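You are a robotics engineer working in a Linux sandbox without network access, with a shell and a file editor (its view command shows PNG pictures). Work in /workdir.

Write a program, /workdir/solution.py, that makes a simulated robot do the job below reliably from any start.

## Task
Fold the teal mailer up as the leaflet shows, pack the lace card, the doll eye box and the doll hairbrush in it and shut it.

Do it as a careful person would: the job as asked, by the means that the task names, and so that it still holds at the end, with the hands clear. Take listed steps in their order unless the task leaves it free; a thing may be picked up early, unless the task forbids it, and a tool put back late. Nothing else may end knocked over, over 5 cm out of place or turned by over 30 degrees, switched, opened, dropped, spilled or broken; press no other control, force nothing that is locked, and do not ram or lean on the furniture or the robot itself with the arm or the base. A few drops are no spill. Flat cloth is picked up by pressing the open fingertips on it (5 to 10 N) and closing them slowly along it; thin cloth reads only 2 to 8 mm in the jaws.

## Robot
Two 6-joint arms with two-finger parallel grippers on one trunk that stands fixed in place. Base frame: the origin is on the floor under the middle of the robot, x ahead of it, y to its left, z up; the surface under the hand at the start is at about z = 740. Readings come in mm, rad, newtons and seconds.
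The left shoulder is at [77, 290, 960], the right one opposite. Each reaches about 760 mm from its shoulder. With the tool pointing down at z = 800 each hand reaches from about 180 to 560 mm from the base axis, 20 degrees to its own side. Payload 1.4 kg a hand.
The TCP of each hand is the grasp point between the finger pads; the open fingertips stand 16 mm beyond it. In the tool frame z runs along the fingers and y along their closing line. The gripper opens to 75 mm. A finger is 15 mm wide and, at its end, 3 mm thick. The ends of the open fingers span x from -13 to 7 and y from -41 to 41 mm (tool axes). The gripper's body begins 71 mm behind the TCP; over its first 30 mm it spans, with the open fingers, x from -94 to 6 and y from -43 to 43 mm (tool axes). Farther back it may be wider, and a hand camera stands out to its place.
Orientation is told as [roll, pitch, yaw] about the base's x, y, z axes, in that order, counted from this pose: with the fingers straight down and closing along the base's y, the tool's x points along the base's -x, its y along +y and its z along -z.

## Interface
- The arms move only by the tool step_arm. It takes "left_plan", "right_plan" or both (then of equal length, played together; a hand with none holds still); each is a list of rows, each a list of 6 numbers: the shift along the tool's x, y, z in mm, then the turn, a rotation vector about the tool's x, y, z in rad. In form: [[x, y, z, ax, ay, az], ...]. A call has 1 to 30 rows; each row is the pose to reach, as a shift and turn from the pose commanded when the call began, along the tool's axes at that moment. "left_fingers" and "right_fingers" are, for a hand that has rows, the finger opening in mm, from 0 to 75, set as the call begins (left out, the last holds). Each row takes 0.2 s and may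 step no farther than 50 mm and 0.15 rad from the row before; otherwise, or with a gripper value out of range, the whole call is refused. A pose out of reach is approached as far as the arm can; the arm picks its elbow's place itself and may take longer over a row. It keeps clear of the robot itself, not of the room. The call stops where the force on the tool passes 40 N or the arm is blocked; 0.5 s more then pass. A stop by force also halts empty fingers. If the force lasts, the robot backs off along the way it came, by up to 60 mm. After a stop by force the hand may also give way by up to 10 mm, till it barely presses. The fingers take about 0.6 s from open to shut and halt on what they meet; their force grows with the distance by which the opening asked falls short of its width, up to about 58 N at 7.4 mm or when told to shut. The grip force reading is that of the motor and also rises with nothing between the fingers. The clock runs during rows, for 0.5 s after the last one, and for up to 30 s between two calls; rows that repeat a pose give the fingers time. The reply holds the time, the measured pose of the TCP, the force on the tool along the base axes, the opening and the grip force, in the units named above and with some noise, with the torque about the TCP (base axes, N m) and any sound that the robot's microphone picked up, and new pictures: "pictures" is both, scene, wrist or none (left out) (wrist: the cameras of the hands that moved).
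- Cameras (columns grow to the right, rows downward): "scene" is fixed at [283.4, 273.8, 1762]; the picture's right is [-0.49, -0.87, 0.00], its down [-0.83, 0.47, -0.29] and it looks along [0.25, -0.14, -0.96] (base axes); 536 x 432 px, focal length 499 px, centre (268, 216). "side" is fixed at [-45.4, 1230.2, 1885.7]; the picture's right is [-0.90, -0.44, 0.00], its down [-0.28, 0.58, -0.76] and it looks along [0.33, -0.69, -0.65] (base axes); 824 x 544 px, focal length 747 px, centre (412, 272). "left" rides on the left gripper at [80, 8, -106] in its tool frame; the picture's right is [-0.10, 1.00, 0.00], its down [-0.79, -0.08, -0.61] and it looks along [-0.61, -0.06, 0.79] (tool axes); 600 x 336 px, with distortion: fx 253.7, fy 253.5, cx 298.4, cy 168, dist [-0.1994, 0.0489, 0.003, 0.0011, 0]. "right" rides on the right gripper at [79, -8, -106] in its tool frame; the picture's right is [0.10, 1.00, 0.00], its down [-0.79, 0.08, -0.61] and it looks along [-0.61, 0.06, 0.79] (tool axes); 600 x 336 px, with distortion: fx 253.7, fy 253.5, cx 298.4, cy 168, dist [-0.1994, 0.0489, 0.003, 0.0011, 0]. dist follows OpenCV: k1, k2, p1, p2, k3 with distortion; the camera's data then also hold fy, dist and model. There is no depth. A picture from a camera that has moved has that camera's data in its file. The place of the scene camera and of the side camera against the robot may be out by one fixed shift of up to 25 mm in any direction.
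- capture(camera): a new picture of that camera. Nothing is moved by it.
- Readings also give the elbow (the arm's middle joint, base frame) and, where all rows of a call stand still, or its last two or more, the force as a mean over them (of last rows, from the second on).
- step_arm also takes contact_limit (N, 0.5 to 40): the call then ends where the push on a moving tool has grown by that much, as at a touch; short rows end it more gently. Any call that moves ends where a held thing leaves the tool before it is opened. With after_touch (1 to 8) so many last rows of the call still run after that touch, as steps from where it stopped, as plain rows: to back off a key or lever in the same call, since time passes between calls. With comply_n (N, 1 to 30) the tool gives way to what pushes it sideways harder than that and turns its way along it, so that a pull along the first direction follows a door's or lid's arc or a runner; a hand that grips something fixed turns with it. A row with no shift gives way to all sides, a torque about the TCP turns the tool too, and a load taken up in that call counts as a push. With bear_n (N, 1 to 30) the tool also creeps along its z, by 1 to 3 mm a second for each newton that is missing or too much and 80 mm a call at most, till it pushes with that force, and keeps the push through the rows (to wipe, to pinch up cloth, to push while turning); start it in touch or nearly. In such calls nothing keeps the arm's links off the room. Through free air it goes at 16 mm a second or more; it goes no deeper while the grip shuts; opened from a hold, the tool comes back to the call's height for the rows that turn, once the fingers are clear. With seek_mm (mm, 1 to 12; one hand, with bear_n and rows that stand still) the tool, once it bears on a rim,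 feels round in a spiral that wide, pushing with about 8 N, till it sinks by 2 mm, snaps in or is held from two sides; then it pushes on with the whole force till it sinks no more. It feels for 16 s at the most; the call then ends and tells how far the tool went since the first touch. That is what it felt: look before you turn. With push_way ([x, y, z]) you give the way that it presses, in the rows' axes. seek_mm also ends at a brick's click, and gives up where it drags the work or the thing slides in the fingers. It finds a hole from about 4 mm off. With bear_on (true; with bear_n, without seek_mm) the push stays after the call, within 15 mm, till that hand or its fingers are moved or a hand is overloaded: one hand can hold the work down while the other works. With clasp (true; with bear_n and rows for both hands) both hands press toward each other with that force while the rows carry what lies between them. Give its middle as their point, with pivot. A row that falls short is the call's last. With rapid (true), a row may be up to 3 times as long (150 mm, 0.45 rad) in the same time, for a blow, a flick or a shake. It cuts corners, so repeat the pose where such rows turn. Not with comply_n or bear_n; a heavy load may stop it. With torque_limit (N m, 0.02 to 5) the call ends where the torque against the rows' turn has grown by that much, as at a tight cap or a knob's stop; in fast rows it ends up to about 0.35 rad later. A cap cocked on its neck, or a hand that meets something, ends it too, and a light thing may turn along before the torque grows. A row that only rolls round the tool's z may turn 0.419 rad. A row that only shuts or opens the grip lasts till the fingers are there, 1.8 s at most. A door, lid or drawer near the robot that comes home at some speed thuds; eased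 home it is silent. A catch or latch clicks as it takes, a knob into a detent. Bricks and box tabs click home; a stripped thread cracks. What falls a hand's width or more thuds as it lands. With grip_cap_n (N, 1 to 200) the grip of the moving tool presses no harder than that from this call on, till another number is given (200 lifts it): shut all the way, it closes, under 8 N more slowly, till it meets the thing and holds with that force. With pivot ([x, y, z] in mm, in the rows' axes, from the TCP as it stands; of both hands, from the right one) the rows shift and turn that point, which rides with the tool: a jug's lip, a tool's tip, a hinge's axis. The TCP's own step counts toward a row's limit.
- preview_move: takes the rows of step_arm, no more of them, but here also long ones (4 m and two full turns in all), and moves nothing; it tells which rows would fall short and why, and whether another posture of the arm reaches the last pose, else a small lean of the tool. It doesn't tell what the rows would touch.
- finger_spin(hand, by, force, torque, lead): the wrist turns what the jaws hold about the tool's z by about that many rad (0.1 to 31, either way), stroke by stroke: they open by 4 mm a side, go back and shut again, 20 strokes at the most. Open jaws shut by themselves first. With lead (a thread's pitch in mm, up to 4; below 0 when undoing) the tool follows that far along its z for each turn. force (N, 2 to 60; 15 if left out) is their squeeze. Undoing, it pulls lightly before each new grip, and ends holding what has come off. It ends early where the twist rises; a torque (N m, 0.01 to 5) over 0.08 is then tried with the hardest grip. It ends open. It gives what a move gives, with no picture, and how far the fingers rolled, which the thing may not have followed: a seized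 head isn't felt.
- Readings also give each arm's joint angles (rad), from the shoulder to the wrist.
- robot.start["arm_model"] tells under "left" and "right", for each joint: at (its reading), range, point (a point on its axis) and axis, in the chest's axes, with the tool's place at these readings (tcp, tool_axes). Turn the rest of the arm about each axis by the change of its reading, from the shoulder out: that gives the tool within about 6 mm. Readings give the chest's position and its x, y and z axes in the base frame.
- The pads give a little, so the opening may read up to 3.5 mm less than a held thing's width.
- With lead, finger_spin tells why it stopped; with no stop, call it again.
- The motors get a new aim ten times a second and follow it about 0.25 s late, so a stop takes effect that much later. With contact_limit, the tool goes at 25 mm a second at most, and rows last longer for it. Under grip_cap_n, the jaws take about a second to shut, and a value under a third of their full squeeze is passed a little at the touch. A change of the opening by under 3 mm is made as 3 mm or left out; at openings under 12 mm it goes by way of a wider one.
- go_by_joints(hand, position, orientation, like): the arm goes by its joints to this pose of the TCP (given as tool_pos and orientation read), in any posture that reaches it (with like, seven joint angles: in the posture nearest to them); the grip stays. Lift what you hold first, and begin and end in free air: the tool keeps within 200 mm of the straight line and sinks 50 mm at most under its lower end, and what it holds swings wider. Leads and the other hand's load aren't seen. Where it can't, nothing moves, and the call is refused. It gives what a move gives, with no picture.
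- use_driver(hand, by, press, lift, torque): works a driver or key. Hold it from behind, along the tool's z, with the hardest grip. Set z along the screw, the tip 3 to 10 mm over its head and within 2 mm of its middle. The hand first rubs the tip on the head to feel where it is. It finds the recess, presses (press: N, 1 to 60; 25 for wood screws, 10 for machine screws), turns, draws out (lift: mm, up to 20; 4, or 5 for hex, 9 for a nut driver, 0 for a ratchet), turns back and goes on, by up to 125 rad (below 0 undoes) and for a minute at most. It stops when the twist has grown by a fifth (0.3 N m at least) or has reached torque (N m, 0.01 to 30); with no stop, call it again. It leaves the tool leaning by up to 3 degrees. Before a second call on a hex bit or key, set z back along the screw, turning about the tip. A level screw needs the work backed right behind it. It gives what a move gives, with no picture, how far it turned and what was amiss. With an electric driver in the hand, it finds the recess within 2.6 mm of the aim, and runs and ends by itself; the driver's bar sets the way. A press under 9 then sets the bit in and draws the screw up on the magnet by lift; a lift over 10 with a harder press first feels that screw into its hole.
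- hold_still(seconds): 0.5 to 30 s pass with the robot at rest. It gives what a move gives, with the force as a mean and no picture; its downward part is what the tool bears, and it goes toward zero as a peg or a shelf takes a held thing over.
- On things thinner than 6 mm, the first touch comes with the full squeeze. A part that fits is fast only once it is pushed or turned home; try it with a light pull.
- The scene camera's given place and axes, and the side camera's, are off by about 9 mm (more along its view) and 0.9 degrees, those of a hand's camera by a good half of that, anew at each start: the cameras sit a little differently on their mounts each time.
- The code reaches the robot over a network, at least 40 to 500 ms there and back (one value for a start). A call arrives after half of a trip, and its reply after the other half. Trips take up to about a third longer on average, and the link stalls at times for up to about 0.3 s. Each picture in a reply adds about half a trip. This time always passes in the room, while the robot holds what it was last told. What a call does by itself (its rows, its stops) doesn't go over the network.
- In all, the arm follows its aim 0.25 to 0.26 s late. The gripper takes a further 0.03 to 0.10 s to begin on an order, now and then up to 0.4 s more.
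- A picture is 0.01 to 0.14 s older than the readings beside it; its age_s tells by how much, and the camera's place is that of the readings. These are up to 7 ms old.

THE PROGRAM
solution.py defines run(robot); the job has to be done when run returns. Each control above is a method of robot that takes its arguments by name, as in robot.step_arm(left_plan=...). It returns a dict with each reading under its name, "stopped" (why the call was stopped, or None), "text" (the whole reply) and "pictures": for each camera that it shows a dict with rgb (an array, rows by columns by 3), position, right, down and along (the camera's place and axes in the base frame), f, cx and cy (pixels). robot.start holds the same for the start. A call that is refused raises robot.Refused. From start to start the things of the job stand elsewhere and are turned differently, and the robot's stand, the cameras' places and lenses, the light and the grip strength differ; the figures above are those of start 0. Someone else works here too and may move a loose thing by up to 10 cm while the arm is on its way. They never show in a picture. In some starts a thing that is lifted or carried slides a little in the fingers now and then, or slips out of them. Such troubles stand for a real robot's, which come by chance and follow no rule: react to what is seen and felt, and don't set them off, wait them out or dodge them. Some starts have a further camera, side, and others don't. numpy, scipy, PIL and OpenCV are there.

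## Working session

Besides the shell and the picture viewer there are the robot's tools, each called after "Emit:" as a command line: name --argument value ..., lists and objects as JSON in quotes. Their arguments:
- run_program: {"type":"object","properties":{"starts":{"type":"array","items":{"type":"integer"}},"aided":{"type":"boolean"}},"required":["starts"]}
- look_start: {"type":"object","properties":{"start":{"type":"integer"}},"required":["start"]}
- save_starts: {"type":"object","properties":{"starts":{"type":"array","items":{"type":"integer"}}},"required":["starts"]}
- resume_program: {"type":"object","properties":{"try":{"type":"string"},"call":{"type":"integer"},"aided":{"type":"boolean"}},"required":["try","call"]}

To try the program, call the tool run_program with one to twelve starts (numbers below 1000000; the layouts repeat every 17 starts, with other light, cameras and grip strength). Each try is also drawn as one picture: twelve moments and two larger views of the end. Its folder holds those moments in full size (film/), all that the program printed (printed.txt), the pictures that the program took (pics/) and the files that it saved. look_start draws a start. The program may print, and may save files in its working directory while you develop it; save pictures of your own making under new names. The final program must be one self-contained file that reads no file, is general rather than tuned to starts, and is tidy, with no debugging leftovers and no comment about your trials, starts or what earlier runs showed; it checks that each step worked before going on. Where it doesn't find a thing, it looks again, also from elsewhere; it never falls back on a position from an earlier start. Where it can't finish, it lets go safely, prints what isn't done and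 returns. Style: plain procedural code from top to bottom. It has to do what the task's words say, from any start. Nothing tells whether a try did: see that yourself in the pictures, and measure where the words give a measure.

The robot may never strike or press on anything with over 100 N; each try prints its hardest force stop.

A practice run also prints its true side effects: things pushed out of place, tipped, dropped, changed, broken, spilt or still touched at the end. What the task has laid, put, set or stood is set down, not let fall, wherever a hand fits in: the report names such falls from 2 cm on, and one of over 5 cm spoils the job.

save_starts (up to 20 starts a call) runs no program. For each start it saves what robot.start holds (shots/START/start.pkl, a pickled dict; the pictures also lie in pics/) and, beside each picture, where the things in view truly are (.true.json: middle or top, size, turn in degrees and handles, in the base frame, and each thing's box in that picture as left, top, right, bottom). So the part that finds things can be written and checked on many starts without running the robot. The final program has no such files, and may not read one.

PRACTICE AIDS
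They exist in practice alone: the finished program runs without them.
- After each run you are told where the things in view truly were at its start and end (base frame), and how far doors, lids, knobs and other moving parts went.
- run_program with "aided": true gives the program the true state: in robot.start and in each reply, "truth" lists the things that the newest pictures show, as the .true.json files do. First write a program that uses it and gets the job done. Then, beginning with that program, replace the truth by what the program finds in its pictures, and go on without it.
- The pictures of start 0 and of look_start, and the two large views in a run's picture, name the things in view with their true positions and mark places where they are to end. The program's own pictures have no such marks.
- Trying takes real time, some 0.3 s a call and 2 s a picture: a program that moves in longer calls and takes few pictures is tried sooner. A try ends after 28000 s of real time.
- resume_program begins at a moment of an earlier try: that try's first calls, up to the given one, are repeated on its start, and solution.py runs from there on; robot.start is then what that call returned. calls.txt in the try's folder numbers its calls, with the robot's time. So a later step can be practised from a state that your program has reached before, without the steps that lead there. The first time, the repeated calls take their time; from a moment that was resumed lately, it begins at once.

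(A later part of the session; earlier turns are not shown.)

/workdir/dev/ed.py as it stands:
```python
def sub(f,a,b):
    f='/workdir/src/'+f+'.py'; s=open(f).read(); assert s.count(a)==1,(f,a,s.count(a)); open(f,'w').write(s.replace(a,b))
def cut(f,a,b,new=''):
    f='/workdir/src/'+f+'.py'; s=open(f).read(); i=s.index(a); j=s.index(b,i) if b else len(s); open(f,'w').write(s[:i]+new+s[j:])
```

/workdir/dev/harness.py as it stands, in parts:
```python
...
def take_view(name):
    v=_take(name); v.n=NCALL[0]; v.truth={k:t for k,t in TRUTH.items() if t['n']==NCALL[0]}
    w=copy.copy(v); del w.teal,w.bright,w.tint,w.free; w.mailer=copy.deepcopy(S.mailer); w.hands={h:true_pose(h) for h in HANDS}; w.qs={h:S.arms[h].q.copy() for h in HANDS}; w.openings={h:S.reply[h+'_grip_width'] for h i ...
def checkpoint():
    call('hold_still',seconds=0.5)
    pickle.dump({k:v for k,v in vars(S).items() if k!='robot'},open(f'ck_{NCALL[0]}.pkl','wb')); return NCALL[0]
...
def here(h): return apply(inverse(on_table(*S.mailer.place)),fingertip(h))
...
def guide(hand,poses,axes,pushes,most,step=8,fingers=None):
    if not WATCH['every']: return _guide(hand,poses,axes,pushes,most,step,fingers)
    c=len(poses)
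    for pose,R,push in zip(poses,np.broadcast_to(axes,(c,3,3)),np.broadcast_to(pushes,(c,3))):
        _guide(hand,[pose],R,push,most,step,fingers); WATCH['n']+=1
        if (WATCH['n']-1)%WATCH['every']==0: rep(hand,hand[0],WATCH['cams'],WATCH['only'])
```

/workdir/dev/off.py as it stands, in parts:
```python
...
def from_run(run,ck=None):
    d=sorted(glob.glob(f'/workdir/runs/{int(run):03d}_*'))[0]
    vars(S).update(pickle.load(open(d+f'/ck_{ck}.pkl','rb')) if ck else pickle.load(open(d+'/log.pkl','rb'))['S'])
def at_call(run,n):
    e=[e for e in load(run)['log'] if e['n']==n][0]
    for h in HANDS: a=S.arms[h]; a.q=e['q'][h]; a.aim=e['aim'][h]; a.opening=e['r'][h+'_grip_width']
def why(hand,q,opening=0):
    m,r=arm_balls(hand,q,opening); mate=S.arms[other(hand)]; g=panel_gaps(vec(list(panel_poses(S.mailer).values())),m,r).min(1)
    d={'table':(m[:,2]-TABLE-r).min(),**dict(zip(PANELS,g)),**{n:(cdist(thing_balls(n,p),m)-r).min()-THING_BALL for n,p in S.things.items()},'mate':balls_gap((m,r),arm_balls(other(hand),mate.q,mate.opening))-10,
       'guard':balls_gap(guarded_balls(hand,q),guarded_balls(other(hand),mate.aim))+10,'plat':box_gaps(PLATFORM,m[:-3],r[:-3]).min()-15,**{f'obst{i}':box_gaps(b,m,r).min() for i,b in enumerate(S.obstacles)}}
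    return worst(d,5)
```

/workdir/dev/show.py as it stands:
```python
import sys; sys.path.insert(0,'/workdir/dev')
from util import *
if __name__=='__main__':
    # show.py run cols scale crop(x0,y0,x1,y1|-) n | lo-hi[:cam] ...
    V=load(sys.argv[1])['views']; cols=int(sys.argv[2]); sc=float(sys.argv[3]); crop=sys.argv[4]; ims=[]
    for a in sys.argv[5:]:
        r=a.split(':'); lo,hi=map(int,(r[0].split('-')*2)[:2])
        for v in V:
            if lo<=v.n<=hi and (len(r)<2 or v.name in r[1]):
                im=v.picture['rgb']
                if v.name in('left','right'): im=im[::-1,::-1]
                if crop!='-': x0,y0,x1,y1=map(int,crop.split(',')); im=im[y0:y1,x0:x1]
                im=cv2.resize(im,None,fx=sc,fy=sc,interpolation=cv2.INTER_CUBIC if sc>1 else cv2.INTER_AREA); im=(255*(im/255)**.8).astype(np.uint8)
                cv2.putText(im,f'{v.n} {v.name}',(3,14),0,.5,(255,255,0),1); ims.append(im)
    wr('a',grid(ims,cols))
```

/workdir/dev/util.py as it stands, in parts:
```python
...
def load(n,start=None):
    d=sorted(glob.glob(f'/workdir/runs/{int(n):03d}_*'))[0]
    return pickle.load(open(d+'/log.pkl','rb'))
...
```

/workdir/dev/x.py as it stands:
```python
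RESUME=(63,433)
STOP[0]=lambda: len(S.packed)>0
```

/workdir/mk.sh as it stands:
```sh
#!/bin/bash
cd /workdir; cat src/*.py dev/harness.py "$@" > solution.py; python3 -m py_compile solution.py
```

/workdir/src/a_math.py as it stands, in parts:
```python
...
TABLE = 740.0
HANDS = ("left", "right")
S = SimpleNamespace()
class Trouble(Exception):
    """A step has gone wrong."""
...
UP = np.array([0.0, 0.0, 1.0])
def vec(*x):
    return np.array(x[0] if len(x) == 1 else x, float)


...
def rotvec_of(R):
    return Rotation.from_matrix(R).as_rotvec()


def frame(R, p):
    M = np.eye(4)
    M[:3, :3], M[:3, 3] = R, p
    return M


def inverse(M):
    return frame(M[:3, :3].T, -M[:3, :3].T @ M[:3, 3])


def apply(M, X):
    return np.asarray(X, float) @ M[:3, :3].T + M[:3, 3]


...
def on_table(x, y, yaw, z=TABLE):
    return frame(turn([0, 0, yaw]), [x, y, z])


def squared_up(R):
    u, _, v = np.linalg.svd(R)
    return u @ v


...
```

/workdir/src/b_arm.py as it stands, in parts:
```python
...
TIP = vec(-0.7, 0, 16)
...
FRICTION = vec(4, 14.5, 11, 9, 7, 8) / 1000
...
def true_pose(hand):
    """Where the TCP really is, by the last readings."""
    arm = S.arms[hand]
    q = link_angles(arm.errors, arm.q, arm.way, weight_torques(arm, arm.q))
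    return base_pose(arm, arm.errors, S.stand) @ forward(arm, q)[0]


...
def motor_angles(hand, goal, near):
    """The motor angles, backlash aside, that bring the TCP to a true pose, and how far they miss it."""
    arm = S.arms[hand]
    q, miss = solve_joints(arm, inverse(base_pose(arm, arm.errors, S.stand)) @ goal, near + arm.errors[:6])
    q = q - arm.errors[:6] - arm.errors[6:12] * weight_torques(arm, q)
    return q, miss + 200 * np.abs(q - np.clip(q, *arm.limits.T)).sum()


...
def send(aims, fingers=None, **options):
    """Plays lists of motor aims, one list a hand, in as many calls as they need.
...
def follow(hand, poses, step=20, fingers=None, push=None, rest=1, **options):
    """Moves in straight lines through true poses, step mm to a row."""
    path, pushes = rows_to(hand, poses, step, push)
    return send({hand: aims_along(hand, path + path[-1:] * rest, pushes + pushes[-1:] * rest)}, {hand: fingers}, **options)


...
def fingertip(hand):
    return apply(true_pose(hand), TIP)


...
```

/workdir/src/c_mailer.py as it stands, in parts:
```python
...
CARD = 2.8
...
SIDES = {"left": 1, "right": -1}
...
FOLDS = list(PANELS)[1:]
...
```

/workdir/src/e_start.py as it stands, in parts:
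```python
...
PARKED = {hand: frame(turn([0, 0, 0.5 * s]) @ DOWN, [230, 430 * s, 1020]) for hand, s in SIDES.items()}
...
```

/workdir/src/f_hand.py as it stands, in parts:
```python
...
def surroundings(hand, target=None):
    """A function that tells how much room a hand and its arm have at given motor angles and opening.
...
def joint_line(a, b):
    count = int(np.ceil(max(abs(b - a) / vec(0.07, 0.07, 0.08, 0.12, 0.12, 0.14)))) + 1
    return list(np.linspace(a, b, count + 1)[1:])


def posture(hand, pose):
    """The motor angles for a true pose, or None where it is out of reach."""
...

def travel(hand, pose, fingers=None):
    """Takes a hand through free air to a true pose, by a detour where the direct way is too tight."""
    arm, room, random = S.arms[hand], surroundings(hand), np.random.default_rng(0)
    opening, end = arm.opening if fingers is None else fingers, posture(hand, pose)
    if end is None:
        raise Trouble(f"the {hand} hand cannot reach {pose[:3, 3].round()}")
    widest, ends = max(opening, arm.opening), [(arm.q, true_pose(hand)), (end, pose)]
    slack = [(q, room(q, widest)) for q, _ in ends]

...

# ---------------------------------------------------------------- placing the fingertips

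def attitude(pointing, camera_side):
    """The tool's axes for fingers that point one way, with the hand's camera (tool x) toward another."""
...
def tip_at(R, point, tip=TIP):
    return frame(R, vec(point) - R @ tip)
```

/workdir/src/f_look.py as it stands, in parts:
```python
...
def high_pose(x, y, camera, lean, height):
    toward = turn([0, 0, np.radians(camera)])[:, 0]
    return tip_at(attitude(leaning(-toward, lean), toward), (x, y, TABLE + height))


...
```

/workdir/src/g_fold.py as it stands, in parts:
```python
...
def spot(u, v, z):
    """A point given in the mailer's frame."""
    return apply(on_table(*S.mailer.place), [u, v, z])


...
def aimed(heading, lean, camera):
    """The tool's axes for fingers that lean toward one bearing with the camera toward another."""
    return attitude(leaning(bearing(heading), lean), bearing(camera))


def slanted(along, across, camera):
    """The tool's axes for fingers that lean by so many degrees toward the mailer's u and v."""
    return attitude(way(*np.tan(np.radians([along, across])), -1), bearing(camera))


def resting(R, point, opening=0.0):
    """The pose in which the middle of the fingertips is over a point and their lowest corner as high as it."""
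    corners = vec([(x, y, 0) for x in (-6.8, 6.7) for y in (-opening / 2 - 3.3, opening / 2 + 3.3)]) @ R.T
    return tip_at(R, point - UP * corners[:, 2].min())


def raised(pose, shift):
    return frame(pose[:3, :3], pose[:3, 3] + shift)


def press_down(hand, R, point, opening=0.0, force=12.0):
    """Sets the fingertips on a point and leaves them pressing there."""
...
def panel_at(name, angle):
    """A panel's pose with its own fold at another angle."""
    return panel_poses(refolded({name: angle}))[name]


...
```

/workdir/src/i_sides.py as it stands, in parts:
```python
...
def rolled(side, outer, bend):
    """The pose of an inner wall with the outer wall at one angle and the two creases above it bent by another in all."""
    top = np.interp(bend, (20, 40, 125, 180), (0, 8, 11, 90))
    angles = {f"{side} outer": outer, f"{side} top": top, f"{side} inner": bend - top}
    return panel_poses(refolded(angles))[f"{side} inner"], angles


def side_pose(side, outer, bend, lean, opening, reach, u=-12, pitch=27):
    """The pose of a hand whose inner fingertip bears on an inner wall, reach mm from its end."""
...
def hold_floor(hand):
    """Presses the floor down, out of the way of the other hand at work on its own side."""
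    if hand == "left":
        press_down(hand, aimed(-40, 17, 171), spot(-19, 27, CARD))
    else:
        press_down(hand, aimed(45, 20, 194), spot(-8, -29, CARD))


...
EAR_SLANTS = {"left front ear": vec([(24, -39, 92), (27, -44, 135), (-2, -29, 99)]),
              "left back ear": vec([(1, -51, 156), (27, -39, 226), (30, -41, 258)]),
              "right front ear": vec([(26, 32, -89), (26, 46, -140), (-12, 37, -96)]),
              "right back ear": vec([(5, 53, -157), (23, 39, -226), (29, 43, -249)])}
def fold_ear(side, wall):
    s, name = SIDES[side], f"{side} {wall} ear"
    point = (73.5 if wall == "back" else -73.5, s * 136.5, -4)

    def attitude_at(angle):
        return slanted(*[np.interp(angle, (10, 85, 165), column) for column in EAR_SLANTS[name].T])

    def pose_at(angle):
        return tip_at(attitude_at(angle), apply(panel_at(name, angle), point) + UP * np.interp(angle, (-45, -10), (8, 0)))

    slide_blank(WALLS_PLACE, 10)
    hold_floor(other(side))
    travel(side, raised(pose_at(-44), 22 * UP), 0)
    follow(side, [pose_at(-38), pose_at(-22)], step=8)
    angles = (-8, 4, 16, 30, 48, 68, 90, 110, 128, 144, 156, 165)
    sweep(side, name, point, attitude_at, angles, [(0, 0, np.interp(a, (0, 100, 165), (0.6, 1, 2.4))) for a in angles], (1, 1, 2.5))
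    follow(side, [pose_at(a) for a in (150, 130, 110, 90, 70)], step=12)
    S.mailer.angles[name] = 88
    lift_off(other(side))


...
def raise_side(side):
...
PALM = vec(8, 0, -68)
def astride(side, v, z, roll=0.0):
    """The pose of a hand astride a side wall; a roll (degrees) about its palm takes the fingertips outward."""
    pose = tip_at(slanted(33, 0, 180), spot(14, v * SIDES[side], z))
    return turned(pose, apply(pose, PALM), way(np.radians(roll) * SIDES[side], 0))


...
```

```bash
cd /workdir && python3 - <<'E'
import sys; sys.path.insert(0,'dev')
from ed import *
cut('f_hand','def travel(hand','\n\n# ---------------------------------------------------------------- placing','''def find_way(hand, ends, opening, margin):
    """Motor angles on a way between two ends (motor angles, pose) that keeps a margin from everything, or None."""
    room, random, stops = surroundings(hand), np.random.default_rng(0), [q for q, _ in ends]
    slack = [(q, room(q, opening)) for q in stops]

    def link(a, b):
        clear = all(room(q, opening) > min([margin] + [gap - 2 + margin * abs(q - e).max() for e, gap in slack]) for q in joint_line(a, b))
        return clear * (1e-3 + np.linalg.norm(b - a))

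    links = vec([[0, link(*stops)], [0, 0]])
    for attempt in range(70):
        lengths, previous = dijkstra(links, directed=False, indices=0, return_predecessors=True)
        if np.isfinite(lengths[1]):
            aims, at = [], 1
            while at:
                aims, at = joint_line(stops[previous[at]], stops[at]) + aims, previous[at]
            return aims
        q, pose = ends[attempt % 2]
        stop = motor_angles(hand, raised(pose, random.normal(0, 40, 3) + (UP - pose[:3, 2]) * random.uniform(0, 120)), q)[0]
        if attempt % 5 == 4:
            stop = stop + (motor_angles(hand, PARKED[hand], stops[0])[0] - stop) * random.uniform(0.3, 1, 6)
        if room(stop, opening) > margin:
            links = np.pad(links, (0, 1))
            for i in {0, 1, *np.argsort([np.linalg.norm(s - stop) for s in stops])[:6].tolist()}:
                links[i, -1] = link(stops[i], stop)
            stops.append(stop)
    return None


def travel(hand, pose, fingers=None):
    """Takes a hand through free air to a true pose, by a detour where the direct way is too tight."""
    arm, end = S.arms[hand], posture(hand, pose)
    if end is None:
        raise Trouble(f"the {hand} hand cannot reach {pose[:3, 3].round()}")
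    for margin in (22, 15, 9):
        aims = find_way(hand, [(arm.q, true_pose(hand)), (end, pose)], max(fingers or 0, arm.opening), margin)
        if aims:
            way = np.sign(end - ([arm.q] + aims)[-2])
            arm.goal, arm.push, arm.extra = pose, np.zeros(3), np.zeros(3)
            return send({hand: aims + [end + way * (FRICTION + arm.errors[12:18])] * 2}, {hand: fingers})
    raise Trouble(f"the {hand} hand finds no free way to {pose[:3, 3].round()}")
''')
sub('g_fold','''def raised(pose, shift):
    return frame(pose[:3, :3], pose[:3, 3] + shift)


''','')
sub('a_math','''def squared_up(R):''','''def raised(pose, shift):
    return frame(pose[:3, :3], pose[:3, 3] + shift)


def squared_up(R):''')
sub('i_sides','''    travel(side, raised(pose_at(-44), 22 * UP), 0)
''','''    travel(side, raised(pose_at(-38), way(0, 22 * s, 24)), 0)
''')
E
cat > tmp/t.py <<'E'
exec(open('/workdir/dev/off.py').read())
from_run(65,446); at_call(65,450)
for side,wall in product(('right','left'),('front','back')):
  name=f'{side} {wall} ear'; s=SIDES[side]; point=(73.5 if wall=='back' else -73.5,136.5*s,-4)
  if side=='left':
      S.arms['right'].q=S.arms['right'].aim=posture('right',resting(aimed(45,20,194),spot(-8,-29,CARD))); S.arms['left'].q=posture('left',high_pose(340,270,70,10,230))
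  att=lambda a: slanted(*[np.interp(a,(10,85,165),c) for c in EAR_SLANTS[name].T])
  pose_at=lambda a: tip_at(att(a),apply(panel_at(name,a),point)+UP*np.interp(a,(-45,-10),(8,0)))
  for p in (raised(pose_at(-38),way(0,22*s,24)),pose_at(-38),pose_at(-22)):
    q=posture(side,p); print(name,q if q is None else (np.degrees(q),why(side,q)))
  p=raised(pose_at(-38),way(0,22*s,24)); t=time.time()
  for m in (22,15,9): w=find_way(side,[(S.arms[side].q,true_pose(side)),(posture(side,p),p)],0,m); print(m,w and len(w),round(time.time()-t,1))
E
python3 tmp/t.py
```

```text
right front ear (array([ 54.9,  16. , 147.1, -22.7,  88.7, -45. ]), 'right front ear 14; plat 24; table 32; right outer 42; front 43;')
right front ear (array([ 57.5,  24.6, 143.4, -27.5,  90.3, -42.9]), 'table 8; plat 18; right front ear 21; right outer 28; front 30;')
right front ear (array([ 55.1,  24.9, 143.6, -28.2,  88.9, -44.8]), 'table 7; right front ear 12; right outer 19; plat 26; front 28;')
22 32 0.3
15 32 0.6
9 25 0.6
right back ear (array([15.8, 55.5, 84.3, 14.9, 38.3, 12.1]), 'right back ear 5; table 29; obst3 30; right outer 36; right top 38;')
right back ear (array([18.4, 59.7, 82.7,  9.7, 39.4, 15.6]), 'right back ear 3; table 5; right inner 18; lace card 20; right wing 22;')
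right back ear (array([17.9, 58. , 86.6,  8.1, 39.2, 15. ]), 'right back ear 0; table 5; right outer 15; right inner 17; lace card 20;')
22 17 0.1
15 17 0.1
9 17 0.2
left front ear (array([ -12.4,    0.1,  163.4,    2.2,   51.6, -102.6]), 'left front ear 17; plat 30; table 31; left outer 41; left top 43;')
left front ear (array([ -4.7,   9.4, 167.4, -17.2,  53.9, -93.1]), 'table 7; left front ear 21; plat 25; left outer 28; floor 31;')
left front ear (array([ -6.9,  11.4, 164.7, -14.9,  53.2, -95.7]), 'table 6; left front ear 14; left outer 19; left top 28; floor 30;')
22 None 4.6
15 24 4.8
9 28 4.9
left back ear (array([-12.2,  63.4,  65.6,  64.6,  42.4, -33.6]), 'left back ear 6; table 30; left outer 36; left top 38; left inner 45;')
left back ear (array([ -9.5,  64.5,  69.4,  56.6,  41.8, -29.5]), 'left back ear 4; table 6; left inner 22; left outer 23; floor 27;')
left back ear (array([-10.6,  63.3,  72.1,  56.4,  42. , -31.2]), 'left back ear 0; table 5; left outer 15; left inner 21; left top 24;')
22 37 0.1
15 37 0.2
9 37 0.3
```

```bash
cd /workdir && ./mk.sh dev/x.py
```

```text
(no output)
```

Emit:
resume_program --try "063_start14" --call 433 --aided true

```text
start 14: the program ran to its end; ended at 968 s after 117 calls; force stops 0; side effects: none; picture: runs/066_start14/film.png
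truly, at the start (base frame, mm): teal mailer middle [334.0, 241.0, 741.0], turned -64.0 degrees; lace card middle [502.0, -90.0, 748.0], turned -128.0 degrees; teal mailer inside top [338.0, 243.0, 743.0], turned -64.0 degrees; doll eye box middle [297.0, -42.0, 748.0], turned 153.0 degrees; doll hairbrush middle [609.0, 21.0, 748.0], turned -164.0 degrees; pinned hair strip middle [285.0, -496.0, 756.0], turned 0.0 degrees; pinned hair strip middle [341.0, -496.0, 756.0], turned 0.0 degrees; teal mailer front wall middle [247.0, 198.0, 741.0], turned to 0.0 degrees (shut 90.0, open 0.0); pinned hair strip middle [397.0, -496.0, 756.0], turned 0.0 degrees; teal mailer back wall middle [422.0, 285.0, 741.0], turned to -0.0 degrees (shut 90.0, open 0.0); teal mailer right outer wall middle [394.0, 120.0, 741.0], turned to -0.0 degrees (shut 90.0, open 0.0); teal mailer right front ear middle [302.0, 89.0, 741.0], turned to -0.0 degrees (shut 90.0, open 0.0); teal mailer left outer wall middle [275.0, 363.0, 741.0], turned to 0.0 degrees (shut 90.0, open 0.0); teal mailer left front ear middle [193.0, 309.0, 741.0], turned to -0.0 degrees (shut 90.0, open 0.0); pinned hair strip middle [453.0, -496.0, 756.0], turned 0.0 degrees; teal mailer right back ear middle [475.0, 174.0, 741.0], turned to 0.0 degrees (shut 90.0, open 0.0)
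truly, at the end (base frame, mm): teal mailer middle [386.0, 121.0, 741.0], turned -89.0 degrees; lace card middle [529.0, -103.0, 748.0], turned -91.0 degrees; teal mailer inside top [390.0, 122.0, 743.0], turned -89.0 degrees; doll eye box middle [250.0, -98.0, 748.0], turned 64.0 degrees; doll hairbrush middle [624.0, -70.0, 748.0], turned -157.0 degrees; teal mailer left lid wing middle [482.0, 235.0, 870.0], turned to 25.9 degrees (shut 90.0, open 0.0); teal mailer right lid wing middle [497.0, 9.0, 866.0], turned to 0.0 degrees (shut 90.0, open 0.0); teal mailer right front ear middle [340.0, 23.0, 784.0], turned to 83.9 degrees (shut 90.0, open 0.0); teal mailer left front ear middle [310.0, 243.0, 774.0], turned to -0.9 degrees (shut 90.0, open 0.0); teal mailer right back ear middle [436.0, 25.0, 784.0], turned to 85.2 degrees (shut 90.0, open 0.0); teal mailer left inner wall middle [382.0, 333.0, 755.0], turned to 21.2 degrees (shut 90.0, open 0.0); teal mailer right inner wall middle [389.0, -91.0, 753.0], turned to 18.0 degrees (shut 90.0, open 0.0); teal mailer left back ear middle [460.0, 245.0, 773.0], turned to -5.8 degrees (shut 90.0, open 0.0); teal mailer tuck flap middle [529.0, 124.0, 952.0], turned to 0.1 degrees (shut 90.0, open 0.0); teal mailer left wall top middle [382.0, 296.0, 742.0], turned to 0.1 degrees (shut 90.0, open 0.0); teal mailer left outer wall middle [383.0, 256.0, 742.0], turned to 0.0 degrees (shut 90.0, open 0.0)
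truly, parts that move: teal mailer front wall turns from 90 (shut) to 0 (open) degrees: 0 at the start, 0 to 88.8 on the way, 70.4 at the end; teal mailer back wall turns from 90 (shut) to 0 (open) degrees: -0 at the start, -0 to 71.5 on the way, 68.7 at the end; teal mailer right outer wall turns from 90 (shut) to 0 (open) degrees: -0 at the start, -0 to -0 on the way, 0 at the end; teal mailer right front ear turns from 90 (shut) to 0 (open) degrees: -0 at the start, -3.3 to 162.1 on the way, 83.9 at the end; teal mailer left outer wall turns from 90 (shut) to 0 (open) degrees: 0 at the start, 0 to 0 on the way, 0 at the end; teal mailer left front ear turns from 90 (shut) to 0 (open) degrees: -0 at the start, -0.9 to -0 on the way, -0.9 at the end; teal mailer right back ear turns from 90 (shut) to 0 (open) degrees: 0 at the start, -5.9 to 166.2 on the way, 85.2 at the end; teal mailer left lid wing turns from 90 (shut) to 0 (open) degrees: 26 at the start, 25.9 to 26 on the way, 25.9 at the end
fold t773 (383 117 0) off 1 -8 -1 s97 front=72/70 back=71/72 Lwing=27/26 Linner=21/21 RFear=81/84 Rinner=21/18 ck 462
fold t825 (383 117 0) off 1 -8 -1 s98 RBear=84/85 ck 490
  REACH 495 left h n: row 14 (row 14: joint 4, 6 at its end (1 is at the shoulder); short by 7.0 mm and 0.07 rad)
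  at 496 ['fold_ear', 'travel', 'send'] Trying again: the left arm was held back
fold t860 (383 117 0) off 1 -8 -1 s98 LFear=-1/-1 ck 505
  REACH 510 left h n: row 14 (row 14: joint 4, 6 at its end (1 is at the shoulder); short by 6.0 mm and 0.07 rad)
  at 511 ['fold_ear', 'travel', 'send'] Trying again: the left arm was held back
fold t895 (383 117 0) off 1 -8 -1 s98 LFear=-1/-1 ck 520
  REACH 525 left h n: row 14 (row 14: joint 4, 6 at its end (1 is at the shoulder); short by 4.0 mm and 0.035 rad)
  at 526 ['fold_ear', 'travel', 'send'] Trying again: the left arm was held back
fold t931 (383 117 0) off 1 -8 -1 s98 LFear=-1/-1 ck 535
  REACH 540 left h n: row 14 (row 14: joint 4, 6 at its end (1 is at the shoulder); short by 7.0 mm and 0.07 rad)
  at 541 ['fold_ear', 'travel', 'send'] Trying again: the left arm was held back
fold t966 (383 117 0) off 1 -8 -1 s98 LFear=-1/-1 ck 550
TROUBLE the mailer's left front ear would not fold
real 146 cpu 43 sim 967.7
```

```bash
cd /workdir && python3 - <<'E'
import sys; sys.path.insert(0,'dev')
from ed import *
sub('f_hand','''        if room(stop, opening) > margin:''','''        stop = np.clip(stop, *(S.arms[hand].limits + (0.15, -0.15)).T)
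        if room(stop, opening) > margin:''')
E
cat > tmp/t.py <<'E'
exec(open('/workdir/dev/off.py').read())
from_run(66,490)
for h in HANDS: print(np.degrees(S.arms[h].limits).T, np.degrees(S.arms[h].errors[:6]))
E
python3 tmp/t.py; sed -i 's/RESUME=.*/RESUME=(66,490)/' dev/x.py; ./mk.sh dev/x.py
```

```text
[[-148.  -88.    2.  -88.    2. -118.]
 [ 173.  118.  175.   88.  178.  118.]] [-0.   0.4  0.4 -0.8 -2.2  0.2]
[[-148.  -88.    2.  -88.    2. -118.]
 [ 173.  118.  175.   88.  178.  118.]] [0.3 0.2 0.  0.7 2.6 1.7]
```

Emit:
resume_program --try "066_start14" --call 490 --aided true

```text
start 14: the program ran to its end; ended at 1274 s after 258 calls; force stops 1, the hardest at 40 N; side effects: wig strip was pushed out of place; mailer flap is still touched; mailer right inner is still touched; picture: runs/067_start14/film.png
truly, at the start (base frame, mm): teal mailer middle [334.0, 241.0, 741.0], turned -64.0 degrees; lace card middle [502.0, -90.0, 748.0], turned -128.0 degrees; teal mailer inside top [338.0, 243.0, 743.0], turned -64.0 degrees; doll eye box middle [297.0, -42.0, 748.0], turned 153.0 degrees; doll hairbrush middle [609.0, 21.0, 748.0], turned -164.0 degrees; pinned hair strip middle [285.0, -496.0, 756.0], turned 0.0 degrees; pinned hair strip middle [341.0, -496.0, 756.0], turned 0.0 degrees; teal mailer front wall middle [247.0, 198.0, 741.0], turned to 0.0 degrees (shut 90.0, open 0.0); pinned hair strip middle [397.0, -496.0, 756.0], turned 0.0 degrees; teal mailer back wall middle [422.0, 285.0, 741.0], turned to -0.0 degrees (shut 90.0, open 0.0); teal mailer right outer wall middle [394.0, 120.0, 741.0], turned to -0.0 degrees (shut 90.0, open 0.0); teal mailer right front ear middle [302.0, 89.0, 741.0], turned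 to -0.0 degrees (shut 90.0, open 0.0); teal mailer left outer wall middle [275.0, 363.0, 741.0], turned to 0.0 degrees (shut 90.0, open 0.0); teal mailer left front ear middle [193.0, 309.0, 741.0], turned to -0.0 degrees (shut 90.0, open 0.0); pinned hair strip middle [453.0, -496.0, 756.0], turned 0.0 degrees; teal mailer right back ear middle [475.0, 174.0, 741.0], turned to 0.0 degrees (shut 90.0, open 0.0)
truly, at the end (base frame, mm): teal mailer middle [403.0, -534.0, 856.0], turned 74.0 degrees; lace card middle [529.0, -103.0, 748.0], turned -91.0 degrees; doll eye box middle [250.0, -98.0, 748.0], turned 64.0 degrees; doll hairbrush middle [624.0, -70.0, 748.0], turned -157.0 degrees; teal mailer right inner wall middle [333.0, -428.0, 955.0], turned to -68.4 degrees (shut 90.0, open 0.0); teal mailer right wall top middle [347.0, -453.0, 931.0], turned to 7.3 degrees (shut 90.0, open 0.0); teal mailer right lid wing middle [303.0, -387.0, 908.0], turned to -0.5 degrees (shut 90.0, open 0.0); teal mailer right front ear middle [382.0, -489.0, 950.0], turned to 90.0 degrees (shut 90.0, open 0.0); teal mailer right outer wall middle [386.0, -462.0, 930.0], turned to 90.3 degrees (shut 90.0, open 0.0); teal mailer right back ear middle [392.0, -440.0, 905.0], turned to 90.0 degrees (shut 90.0, open 0.0); teal mailer front wall middle [360.0, -570.0, 899.0], turned to 89.3 degrees (shut 90.0, open 0.0); teal mailer lid middle [281.0, -462.0, 824.0], turned to 2.0 degrees (shut 90.0, open 0.0); teal mailer back wall middle [375.0, -481.0, 816.0], turned to 90.8 degrees (shut 90.0, open 0.0); teal mailer tuck flap middle [191.0, -444.0, 831.0], turned to -0.8 degrees (shut 90.0, open 0.0); pinned hair strip middle [285.0, -497.0, 758.0], turned 1.0 degrees; teal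 mailer left wall top middle [313.0, -579.0, 789.0], turned to 78.8 degrees (shut 90.0, open 0.0)
truly, parts that move: teal mailer front wall turns from 90 (shut) to 0 (open) degrees: 0 at the start, 0 to 91.1 on the way, 89.3 at the end; teal mailer back wall turns from 90 (shut) to 0 (open) degrees: -0 at the start, -0 to 90.8 on the way, 90.8 at the end; teal mailer right outer wall turns from 90 (shut) to 0 (open) degrees: -0 at the start, -0 to 90.4 on the way, 90.3 at the end; teal mailer right front ear turns from 90 (shut) to 0 (open) degrees: -0 at the start, -3.3 to 162.1 on the way, 90 at the end; teal mailer left outer wall turns from 90 (shut) to 0 (open) degrees: 0 at the start, 0 to 91.1 on the way, 89.7 at the end; teal mailer left front ear turns from 90 (shut) to 0 (open) degrees: -0 at the start, -0.8 to 165.3 on the way, 89.6 at the end; teal mailer right back ear turns from 90 (shut) to 0 (open) degrees: 0 at the start, -5.9 to 166.2 on the way, 90 at the end; teal mailer left lid wing turns from 90 (shut) to 0 (open) degrees: 26 at the start, 24.5 to 26 on the way, 24.5 at the end
fold t878 (383 117 0) off 1 -8 -1 s97 front=72/70 back=68/69 LFear=85/86 Lwing=26/26 Linner=21/21 RFear=82/84 RBear=84/85 Rinner=20/18 ck 517
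fold t931 (383 117 0) off 1 -8 -1 s98 LBear=86/84 ck 545
  SOUND 600 heard: click, click
fold t1039 (386 117 -1) off 2 -11 -1 s97 front=91/89 back=87/88 Louter=90/90 Ltop=91/82 Linner=90/97 ck 617
fold t1128 (386 117 -1) off 2 -10 -1 s89 Ltop=91/82 Linner=90/97 Router=81/51 Rtop=11/39 Rinner=68/76 ck 671
  sure 673 104 152
STOPPED 677 stopped in row 2 (right hand): the arm was blocked (hand on something outside); the commanded pose is now the measured one
  at 677 ['slide_box', 'hold_side', 'settle', 'send'] Trying again: stopped in row 2 (right hand): the arm was blocked (hand on something outside); the commanded pose is now the measured one
pack t1150 (411 139 -1) off 3 -9 -0 s90 Ltop=92/82 Linner=90/97 Router=76/52 Rtop=13/35 Rinner=70/76 ck 686
  find card:l33(-322 269 -85) card:r47(-259 -9 67) card:s36(70 236 8) card:r81(-3 -6 1)
slide_box t1200 (386 71 0) off 3 -10 -1 s91 LFear=84/90 Ltop=92/80 Linner=90/99 Router=71/51 Rtop=16/35 ck 709
STOPPED 713 stopped in row 2 (right hand): the force on the tool passed its limit at 40 N (the readings are from after the stop); the commanded pose is now the measured one
  pick[713] c0.0 p29 t0 w70 card:r65(-3 -5 -1)
  at 713 ['put_in', 'pick_up', 'pick_up', 'settle', 'send'] Trying again: stopped in row 2 (right hand): the force on the tool passed its limit at 40 N (the readings are from after the stop); the commanded pose is now the measured one
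pack t1222 (373 86 8) off 3 -10 -0 s94 LFear=84/90 LBear=84/90 Ltop=93/80 Linner=90/99 Router=69/50 Rtop=16/35 ck 722
  find card:l47(-5 -7 -3) card:r49(-259 -11 65) card:s36(79 145 -7) card:r82(-3 -7 -1)
  sure 728 100 139
  at 733 ['slide_box', 'hold_side'] Trying again: the right fingers did not close on the side wall
pack t1274 (159 -509 21) off -240 21 -143 TILT87 s3,24,8,46,3,13,7,17 front=35/89 back=85/91 lid=113/2 LFear=84/90 Lwing=105/24 Louter=125 Ltop=93/79 Linner=90/100 RFear=82/90 RBear=9/90 Router=45/90 Rtop=25/7 Rinner=75/-68 TROUBLE the mailer could not be made out
real 279 cpu 33 sim 1273.6
```

```bash
cd /workdir && cat > dev/lg.py <<'E'
# lg.py run hand lo hi [ck]: tip in the mailer's frame (of checkpoint ck), error, force
exec(open('/workdir/dev/off.py').read())
L=load(sys.argv[1]); h=sys.argv[2]; lo,hi=int(sys.argv[3]),int(sys.argv[4]); B=np.eye(4); B[2,3]=-740
if len(sys.argv)>5:
    r,c=sys.argv[5].split(':'); from_run(r,c); B=inverse(on_table(*S.mailer.place))
I=lambda x:' '.join('%d'%round(v) for v in x)
for e in L['log']:
    if lo<=e['n']<=hi and e['name']!='capture':
        t=apply(B@e['true'][h],TIP); g=apply(B@e['goal'][h],TIP); r=e['r']
        print(e['n'],'tip',I(t),'| err',I(t-g),'| rot %d'%np.degrees(np.linalg.norm(rotvec_of(e['true'][h][:3,:3].T@e['goal'][h][:3,:3]))),'| F',I(r[h+'_contact_force']),'| w',r[h+'_grip_width'],(r['stopped'] or '')[:60],'CLICK'*r['text'].count('click'))
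E
python3 dev/lg.py 67 right 622 664 67:617; python3 dev/lg.py 67 left 590 606 67:545; cat src/d_vision2.py
```

```text
622 tip -14 -250 26 | err -2 3 -7 | rot 0 | F 1 0 1 | w 0.0  
623 tip -12 -235 1 | err 0 5 -4 | rot 0 | F -2 -2 4 | w 0.0  
624 tip -11 -233 16 | err 1 4 -1 | rot 0 | F -1 -1 -2 | w 0.0  
625 tip -11 -226 33 | err 1 4 -1 | rot 1 | F 0 -1 -2 | w 0.0  
626 tip -12 -215 53 | err 0 6 1 | rot 1 | F 2 -1 -5 | w 0.0  
627 tip -12 -203 71 | err 0 5 1 | rot 1 | F 0 -1 -3 | w 0.0  
628 tip -11 -186 90 | err 1 4 1 | rot 1 | F 2 -1 -2 | w 0.0  
629 tip -13 -170 104 | err -1 4 2 | rot 1 | F 4 0 -2 | w 0.0  
630 tip -12 -151 116 | err 0 5 4 | rot 2 | F 3 -1 -3 | w 0.0  
631 tip -11 -136 125 | err 1 4 6 | rot 1 | F 0 -1 -1 | w 0.0  
632 tip -9 -117 130 | err 3 5 6 | rot 1 | F 0 -2 -1 | w 0.0  
633 tip -9 -99 130 | err 3 5 4 | rot 1 | F -4 -3 0 | w 0.0  
634 tip -10 -84 129 | err 2 5 4 | rot 1 | F -2 -3 1 | w 0.0  
635 tip -10 -67 125 | err 2 5 3 | rot 1 | F -3 -3 2 | w 0.0  
636 tip -10 -57 119 | err 2 1 2 | rot 0 | F -2 -4 0 | w 0.0  
637 tip -10 -52 114 | err 2 1 4 | rot 0 | F -3 -5 0 | w 0.0  
638 tip -10 -48 106 | err 2 1 4 | rot 0 | F -2 -6 0 | w 0.0  
639 tip -12 -48 102 | err 0 9 3 | rot 1 | F 3 4 1 | w 17.9  
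640 tip -12 -57 102 | err -1 8 4 | rot 1 | F 3 4 1 | w 36.1  
641 tip -12 -70 98 | err -2 4 2 | rot 1 | F 4 6 1 | w 54.3  
642 tip -12 -82 93 | err -2 0 -1 | rot 0 | F 4 6 1 | w 70.2  
643 tip -12 -80 84 | err -2 -3 -1 | rot 0 | F -2 -3 2 | w 70.2  
644 tip -12 -74 73 | err -1 0 -1 | rot 0 | F -4 -5 2 | w 67.2  
645 tip -11 -71 65 | err 0 1 2 | rot 0 | F -3 -3 2 | w 63.2  
646 tip -5 -71 56 | err -1 2 3 | rot 1 | F 0 1 4 | w 57.3  
647 tip 0 -74 45 | err -4 1 0 | rot 0 | F 1 2 3 | w 49.7  
648 tip 10 -78 35 | err -2 0 -2 | rot 0 | F -2 1 4 | w 44.6  
649 tip 13 -76 26 | err -1 3 -4 | rot 0 | F -5 -6 2 | w 44.9  
650 tip 13 -76 24 | err -1 5 -1 | rot 0 | F 3 6 -2 | w 44.9  
651 tip 13 -93 17 | err -1 1 -3 | rot 0 | F 0 1 0 | w 8.3 stopped in row 15 (right hand): the held thing left the tool 
652 tip 13 -94 17 | err -1 0 -3 | rot 0 | F 4 5 0 | w 8.3  
653 tip 12 -94 15 | err -2 0 -2 | rot 0 | F -3 0 11 | w 8.3  
654 tip 12 -95 14 | err -2 4 -2 | rot 1 | F -4 -5 15 | w 8.5  
655 tip 13 -94 12 | err -1 5 -2 | rot 1 | F -1 -2 16 | w 13.8  
656 tip 10 -95 10 | err -4 4 -3 | rot 1 | F 1 1 22 | w 13.6  
657 tip 11 -94 11 | err -3 5 -1 | rot 1 | F -3 -2 23 | w 13.8  
658 tip 9 -96 9 | err -5 3 -2 | rot 1 | F 2 4 24 | w 13.6  
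659 tip 13 -92 15 | err -1 2 1 | rot 0 | F 0 0 3 | w 12.9 stopped in row 4 (right hand): the held thing left the tool; 
660 tip 13 -93 15 | err -1 2 1 | rot 0 | F -1 1 0 | w 12.7  
661 tip 14 -91 17 | err 0 4 1 | rot 0 | F -2 0 -1 | w 25.8  
662 tip -23 -98 88 | err -1 -3 -4 | rot 1 | F 0 -1 -2 | w 25.8  
663 tip -22 -97 89 | err 0 -3 -3 | rot 0 | F 0 -1 -2 | w 25.8  
664 tip -22 -97 90 | err 0 -2 -2 | rot 0 | F 1 0 -2 | w 25.8  
590 tip 1 76 44 | err -4 1 -1 | rot 0 | F 0 -1 2 | w 51.3  
591 tip 10 78 35 | err -2 0 -2 | rot 0 | F -1 -1 1 | w 45.5  
592 tip 13 76 29 | err -1 -3 -1 | rot 0 | F -5 2 3 | w 45.5  
593 tip 14 78 26 | err 0 -3 1 | rot 0 | F -1 -3 4 | w 45.1  
594 tip 15 92 21 | err 1 -2 1 | rot 0 | F 0 1 1 | w 12.4 stopped in row 14 (left hand): the held thing left the tool; 
595 tip 15 93 20 | err 1 -1 0 | rot 0 | F -2 1 4 | w 9.9  
596 tip 15 93 19 | err 1 -2 -1 | rot 0 | F 0 1 1 | w 9.7 stopped in row 4 (left hand): the held thing left the tool;  
597 tip 14 94 17 | err 0 0 -3 | rot 0 | F -1 -2 4 | w 9.4  
598 tip 11 95 12 | err -3 -4 -5 | rot 1 | F -1 2 14 | w 10.1  
599 tip 12 95 12 | err -2 -4 -1 | rot 1 | F 0 -1 19 | w 13.1  
600 tip 12 94 11 | err -2 -5 -1 | rot 0 | F -3 0 23 | w 13.1  CLICKCLICK
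601 tip 11 95 10 | err -3 -4 -2 | rot 1 | F -3 -3 26 | w 13.1  
602 tip 15 94 14 | err 1 -1 0 | rot 1 | F 2 -1 -2 | w 13.1  
603 tip 14 96 16 | err 0 1 0 | rot 0 | F -1 1 -3 | w 26.0  
604 tip -22 95 94 | err 0 0 2 | rot 0 | F 1 2 -2 | w 26.0  
605 tip -21 94 94 | err 1 0 2 | rot 0 | F 0 1 -3 | w 26.0  
606 tip -21 94 94 | err 1 0 2 | rot 0 | F 0 1 -2 | w 26.0  
# ---------------------------------------------------------------- following the mailer

VIEW_SPREAD = {True: vec(0.6, 0.6, 0.6, 0.002, 0.002, 0.002), False: vec(1.5, 1.5, 1.5, 0.0015, 0.0015, 0.0015)}


def fit_mailer(views, shift, folds, reaches):
    """Fits the mailer's place (off by about shift mm) and these folds (name: degrees of doubt) to its silhouette."""
    names, count = list(folds), 3 + len(folds)
    guess = np.r_[S.mailer.place, [S.mailer.angles[n] for n in names], np.zeros(6 * len(views))]
    spread = np.r_[shift, shift, shift / 150, list(folds.values()), np.ravel([VIEW_SPREAD[v.name in HANDS] for v in views])]

    def shaped(x):
        return SimpleNamespace(place=x[:3], angles={**S.mailer.angles, **dict(zip(names, x[3:count]))})

    x = guess.copy()
    for reach in reaches:
        rims = [find_rims(v, v.camera @ nudge(x[count + 6 * i:][:6]), shaped(x), reach) for i, v in enumerate(views)]
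        for _ in range(3):
            steps = spread * 1e-3
            poses = [vec(list(panel_poses(shaped(x + np.eye(len(x))[k] * steps[k] * (k < count))).values())) for k in range(count + 1)]
            normal, slope = np.diag(spread ** -2.0), (x - guess) / spread ** 2
            for i, (view, edges) in enumerate(zip(views, rims)):
                own = np.arange(6) + count + 6 * i
                r, camera_part = jacobian(lambda y: rim_misses(view, view.camera @ nudge(y), poses[-1], edges), x[own], steps[own])
                camera = view.camera @ nudge(x[own])
                Jm = np.column_stack([(rim_misses(view, camera, poses[k], edges) - r) / steps[k] for k in range(count)] + [camera_part])
                weights, used = edges.trust / (1 + (r / (reach / 7)) ** 2) / (reach / 3) ** 2, np.r_[:count, own]
                normal[np.ix_(used, used)] += Jm.T @ (Jm * weights[:, None])
                slope[used] += Jm.T @ (weights * r)
            x = x - np.linalg.solve(normal, slope)
    S.mailer = shaped(x)
    return [view.camera @ nudge(x[count + 6 * i:][:6]) for i, view in enumerate(views)]


def rim_counts(views, cameras, mailer, names, reach=1.5):
    """For each panel, how many of its rim points are seen where the model has them, and how many should be."""
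    among = np.isin(RIM_PANEL, [list(PANELS).index(name) for name in names])
    rims = [find_rims(view, camera, mailer, reach, among) for view, camera in zip(views, cameras)]
    return [sum(np.bincount(getattr(r, part), minlength=len(PANELS)) for r in rims) for part in ("panel", "expected")]


def scan_fold(views, cameras, name):
    """Sets a fold to the angle, of all that it may have, that the pictures bear out best."""
    now, own = S.mailer.angles[name], np.arange(len(PANELS)) == list(PANELS).index(name)

    def support(angle):
        found, expected = rim_counts(views, cameras, refolded({name: angle}), carried_by(name), 2.5)
        return np.where(own, 1, 0.5) @ (found - 0.4 * expected) - 0.03 * abs(angle - now)

    S.mailer.angles[name] = max(np.r_[now, np.arange(0, 126, 3 if name in ("back", "lid") else 5)], key=support)


def read_mailer(views, changed, shift=10):
    """Finds the mailer's place and folds in pictures, where some may have changed by much. Tells the share that fits."""
    folds = {name: 10 if name in changed else 2.5 if angle > 3 else 0.4 for name, angle in S.mailer.angles.items()}
    cameras = fit_mailer(views, shift, folds, (22, 14, 8, 4))
    for name in FOLDS:
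        if name in changed:
            scan_fold(views, cameras, name)
    cameras = fit_mailer(views, 3, {name: min(doubt, 4) for name, doubt in folds.items()}, (5, 3, 3))
    found, expected = rim_counts(views, cameras, S.mailer, PANELS)
    return found.sum() / max(expected.sum(), 80)
```

```bash
cd /workdir && python3 dev/show.py 67 3 0.8 - 665-671
```

```text
(no output)
```

View /workdir/tmp/a.png

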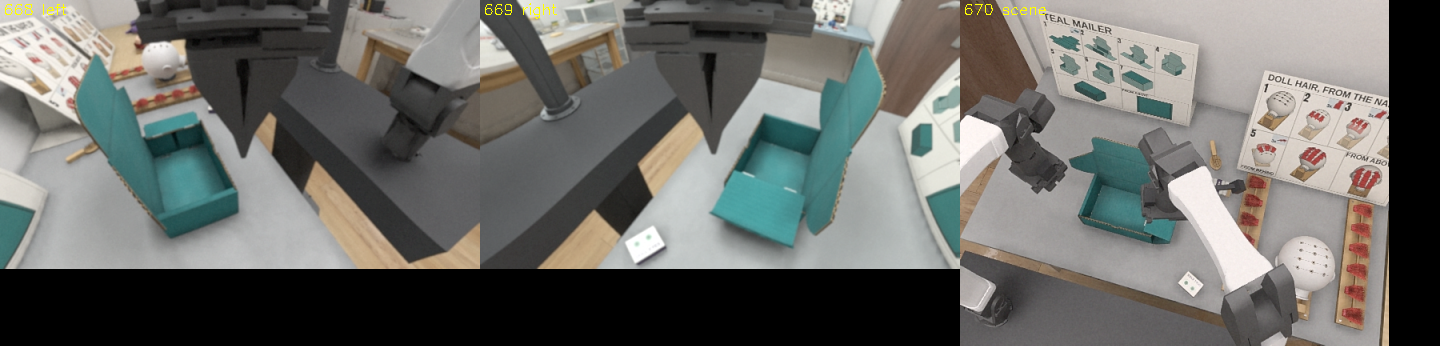

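```bash
cd /workdir && cat >> dev/harness.py <<'E'
def end_of(side,label,cams=('scene','side')):
    n0=NCALL[0]
    for c in cams:
        take_view(c)
        if all(TRUTH.get(f'{side} {k}',{}).get('n',0)>n0 for k in('outer','top','inner')): break
    A={k:TRUTH[k]['now'] for k in FOLDS if k in TRUTH and TRUTH[k]['n']>n0 and 'now' in TRUTH[k]}; g=lambda k:A.get(f'{side} {k}',np.nan)
    o,t,i=np.radians([g('outer'),g('top'),g('inner')]); v=73*np.cos(o)+7*np.cos(o+t)+70.2*np.cos(o+t+i); z=73*np.sin(o)+7*np.sin(o+t)+70.2*np.sin(o+t+i)
    print(f"  {label} [{NCALL[0]}] o{g('outer'):.0f} t{g('top'):.0f} i{g('inner'):.0f} end {v+7:.1f} {z-2.8:.1f} | tip {I(here(side))} w{S.reply[side+'_grip_width']:.1f} g{S.reply[side+'_grip_force']:.0f} F{I(S.reply[side+'_contact_force'])} clicks {S.clicks}")
E
cat > dev/x.py <<'E'
RESUME=(67,617)
def main():
    side='right'; s=-1; hold_floor('left'); raise_side(side)
    arm, S.clicks = S.arms[side], 0
    for step in ((90, 120, 3, 57, 12, -4, 29), (90, 130, 2, 51, 12, 4, 31), (90, 140, 1, 45, 12, 12, 33)):
        guide(side, [side_pose(side, *step)], rolled(side, *step[:2])[0][:3, :3], (0, 0, 1.5), (2, 3, 4), fingers=step[3])
    guide(side, [astride(side, 79, 30), astride(side, 81, 25)], np.eye(3), -UP, (2, 2, 3))
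    print('ck',checkpoint()); end_of(side,'start')
    follow(side, [astride(side, 94, 20)], step=3, fingers=14, rest=6, push=-2 * UP); end_of(side,'closed')
    arm.contact = PALM
    for force,out in ((8,0),(12,0),(16,0),(20,0),(20,1.5),(20,3),(20,4.5),(24,4.5),(24,6)):
        follow(side, [astride(side, 94.5+out*2.5, max(fingertip(side)[2] - TABLE, 11), out)], push=-force * UP, rest=3); end_of(side,f'{force} {out}')
E
./mk.sh dev/x.py
```

```text
(no output)
```

Emit:
resume_program --try "067_start14" --call 617 --aided true

```text
start 14: the program ran to its end; ended at 1108 s after 56 calls; force stops 0; side effects: mailer is still touched; mailer right inner is still touched; mailer flap is still touched; mailer right roll is still touched; picture: runs/068_start14/film.png
truly, at the start (base frame, mm): teal mailer middle [334.0, 241.0, 741.0], turned -64.0 degrees; lace card middle [502.0, -90.0, 748.0], turned -128.0 degrees; teal mailer inside top [338.0, 243.0, 743.0], turned -64.0 degrees; doll eye box middle [297.0, -42.0, 748.0], turned 153.0 degrees; doll hairbrush middle [609.0, 21.0, 748.0], turned -164.0 degrees; pinned hair strip middle [285.0, -496.0, 756.0], turned 0.0 degrees; pinned hair strip middle [341.0, -496.0, 756.0], turned 0.0 degrees; teal mailer front wall middle [247.0, 198.0, 741.0], turned to 0.0 degrees (shut 90.0, open 0.0); pinned hair strip middle [397.0, -496.0, 756.0], turned 0.0 degrees; teal mailer back wall middle [422.0, 285.0, 741.0], turned to -0.0 degrees (shut 90.0, open 0.0); teal mailer right outer wall middle [394.0, 120.0, 741.0], turned to -0.0 degrees (shut 90.0, open 0.0); teal mailer right front ear middle [302.0, 89.0, 741.0], turned to -0.0 degrees (shut 90.0, open 0.0); teal mailer left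 outer wall middle [275.0, 363.0, 741.0], turned to 0.0 degrees (shut 90.0, open 0.0); teal mailer left front ear middle [193.0, 309.0, 741.0], turned to -0.0 degrees (shut 90.0, open 0.0); pinned hair strip middle [453.0, -496.0, 756.0], turned 0.0 degrees; teal mailer right back ear middle [475.0, 174.0, 741.0], turned to 0.0 degrees (shut 90.0, open 0.0)
truly, at the end (base frame, mm): teal mailer middle [387.0, 123.0, 741.0], turned -90.0 degrees; lace card middle [529.0, -103.0, 748.0], turned -91.0 degrees; teal mailer inside top [391.0, 123.0, 743.0], turned -90.0 degrees; doll eye box middle [250.0, -98.0, 748.0], turned 64.0 degrees; doll hairbrush middle [624.0, -70.0, 748.0], turned -157.0 degrees; teal mailer right outer wall middle [387.0, 25.0, 778.0], turned to 90.1 degrees (shut 90.0, open 0.0); teal mailer right inner wall middle [387.0, 33.0, 781.0], turned to 107.1 degrees (shut 90.0, open 0.0); teal mailer right back ear middle [422.0, 28.0, 778.0], turned to 89.7 degrees (shut 90.0, open 0.0); teal mailer right front ear middle [353.0, 28.0, 777.0], turned to 89.7 degrees (shut 90.0, open 0.0); teal mailer right wall top middle [387.0, 28.0, 816.0], turned to 69.3 degrees (shut 90.0, open 0.0); teal mailer front wall middle [325.0, 123.0, 778.0], turned to 89.3 degrees (shut 90.0, open 0.0); teal mailer left front ear middle [353.0, 218.0, 777.0], turned to 89.6 degrees (shut 90.0, open 0.0); teal mailer left inner wall middle [387.0, 214.0, 779.0], turned to 97.4 degrees (shut 90.0, open 0.0); teal mailer left outer wall middle [387.0, 222.0, 778.0], turned to 89.7 degrees (shut 90.0, open 0.0); teal mailer left wall top middle [387.0, 218.0, 815.0], turned to 82.0 degrees (shut 90.0, open 0.0); teal mailer left back ear middle [422.0, 218.0, 778.0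], turned to 89.5 degrees (shut 90.0, open 0.0)
truly, parts that move: teal mailer front wall turns from 90 (shut) to 0 (open) degrees: 0 at the start, 0 to 91.1 on the way, 89.3 at the end; teal mailer back wall turns from 90 (shut) to 0 (open) degrees: -0 at the start, -0 to 87.7 on the way, 87.6 at the end; teal mailer right outer wall turns from 90 (shut) to 0 (open) degrees: -0 at the start, -0 to 90.4 on the way, 90.1 at the end; teal mailer right front ear turns from 90 (shut) to 0 (open) degrees: -0 at the start, -0 to 117.2 on the way, 89.7 at the end; teal mailer left outer wall turns from 90 (shut) to 0 (open) degrees: 0 at the start, 0 to 91.1 on the way, 89.7 at the end; teal mailer left front ear turns from 90 (shut) to 0 (open) degrees: -0 at the start, -0.8 to 165.3 on the way, 89.6 at the end; teal mailer right back ear turns from 90 (shut) to 0 (open) degrees: 0 at the start, 0 to 119.5 on the way, 89.7 at the end; teal mailer left lid wing turns from 90 (shut) to 0 (open) degrees: 26 at the start, 24.5 to 26 on the way, 24.5 at the end
ck 651
  start [652] o89 t10 i135 end -34.3 20.2 | tip 14 -76 24 w44.6 g1 F2 5 0 clicks 0
  closed [655] o90 t52 i122 end -5.0 4.5 | tip 13 -92 17 w14.0 g1 F-1 1 -0 clicks 0
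  8 0 [657] o90 t53 i122 end -4.0 4.3 | tip 12 -92 16 w14.0 g1 F1 4 5 clicks 0
  12 0 [659] o90 t55 i121 end -3.6 4.2 | tip 11 -93 14 w14.0 g0 F-2 -2 12 clicks 0
  16 0 [661] o90 t70 i106 end -4.2 2.6 | tip 11 -93 12 w13.8 g0 F0 3 18 clicks 0
  20 0 [663] o90 t70 i106 end -4.1 2.6 | tip 11 -93 11 w14.0 g1 F-3 -1 22 clicks 0
  20 1.5 [665] o90 t70 i106 end -4.1 2.6 | tip 10 -94 10 w14.0 g1 F-1 0 21 clicks 0
  20 3 [667] o90 t70 i106 end -4.1 2.6 | tip 10 -94 11 w14.0 g1 F-1 3 20 clicks 0
  20 4.5 [669] o90 t69 i107 end -4.1 2.6 | tip 11 -95 11 w14.3 g2 F-3 -1 20 clicks 0
  24 4.5 [671] o90 t70 i107 end -4.0 2.6 | tip 9 -97 9 w14.3 g1 F0 3 21 clicks 0
  24 6 [673] o90 t69 i107 end -4.0 2.6 | tip 10 -96 10 w14.5 g3 F-4 -1 23 clicks 0
real 51 cpu 1 sim 1108.0
```

```bash
cd /workdir && cat > dev/x.py <<'E'
RESUME=(68,651)
def main():
    side='right'; s=-1; arm=S.arms[side]
    follow(side, [astride(side, 94, 20)], step=3, fingers=15, rest=6, push=-2 * UP); end_of(side,'closed')
    arm.contact = PALM
    def press(force,**k): follow(side, [astride(side, 94.5, max(fingertip(side)[2] - TABLE, 11))], push=-force * UP, **{'rest':3,**k}); end_of(side,f'{force} {k}')
    press(12); press(18); press(18)
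    for cap in (3,5,7,10,14):
        press(18,fingers=0,grip_cap_n=cap,rest=10)
    press(22); press(26)
E
./mk.sh dev/x.py
```

```text
(no output)
```

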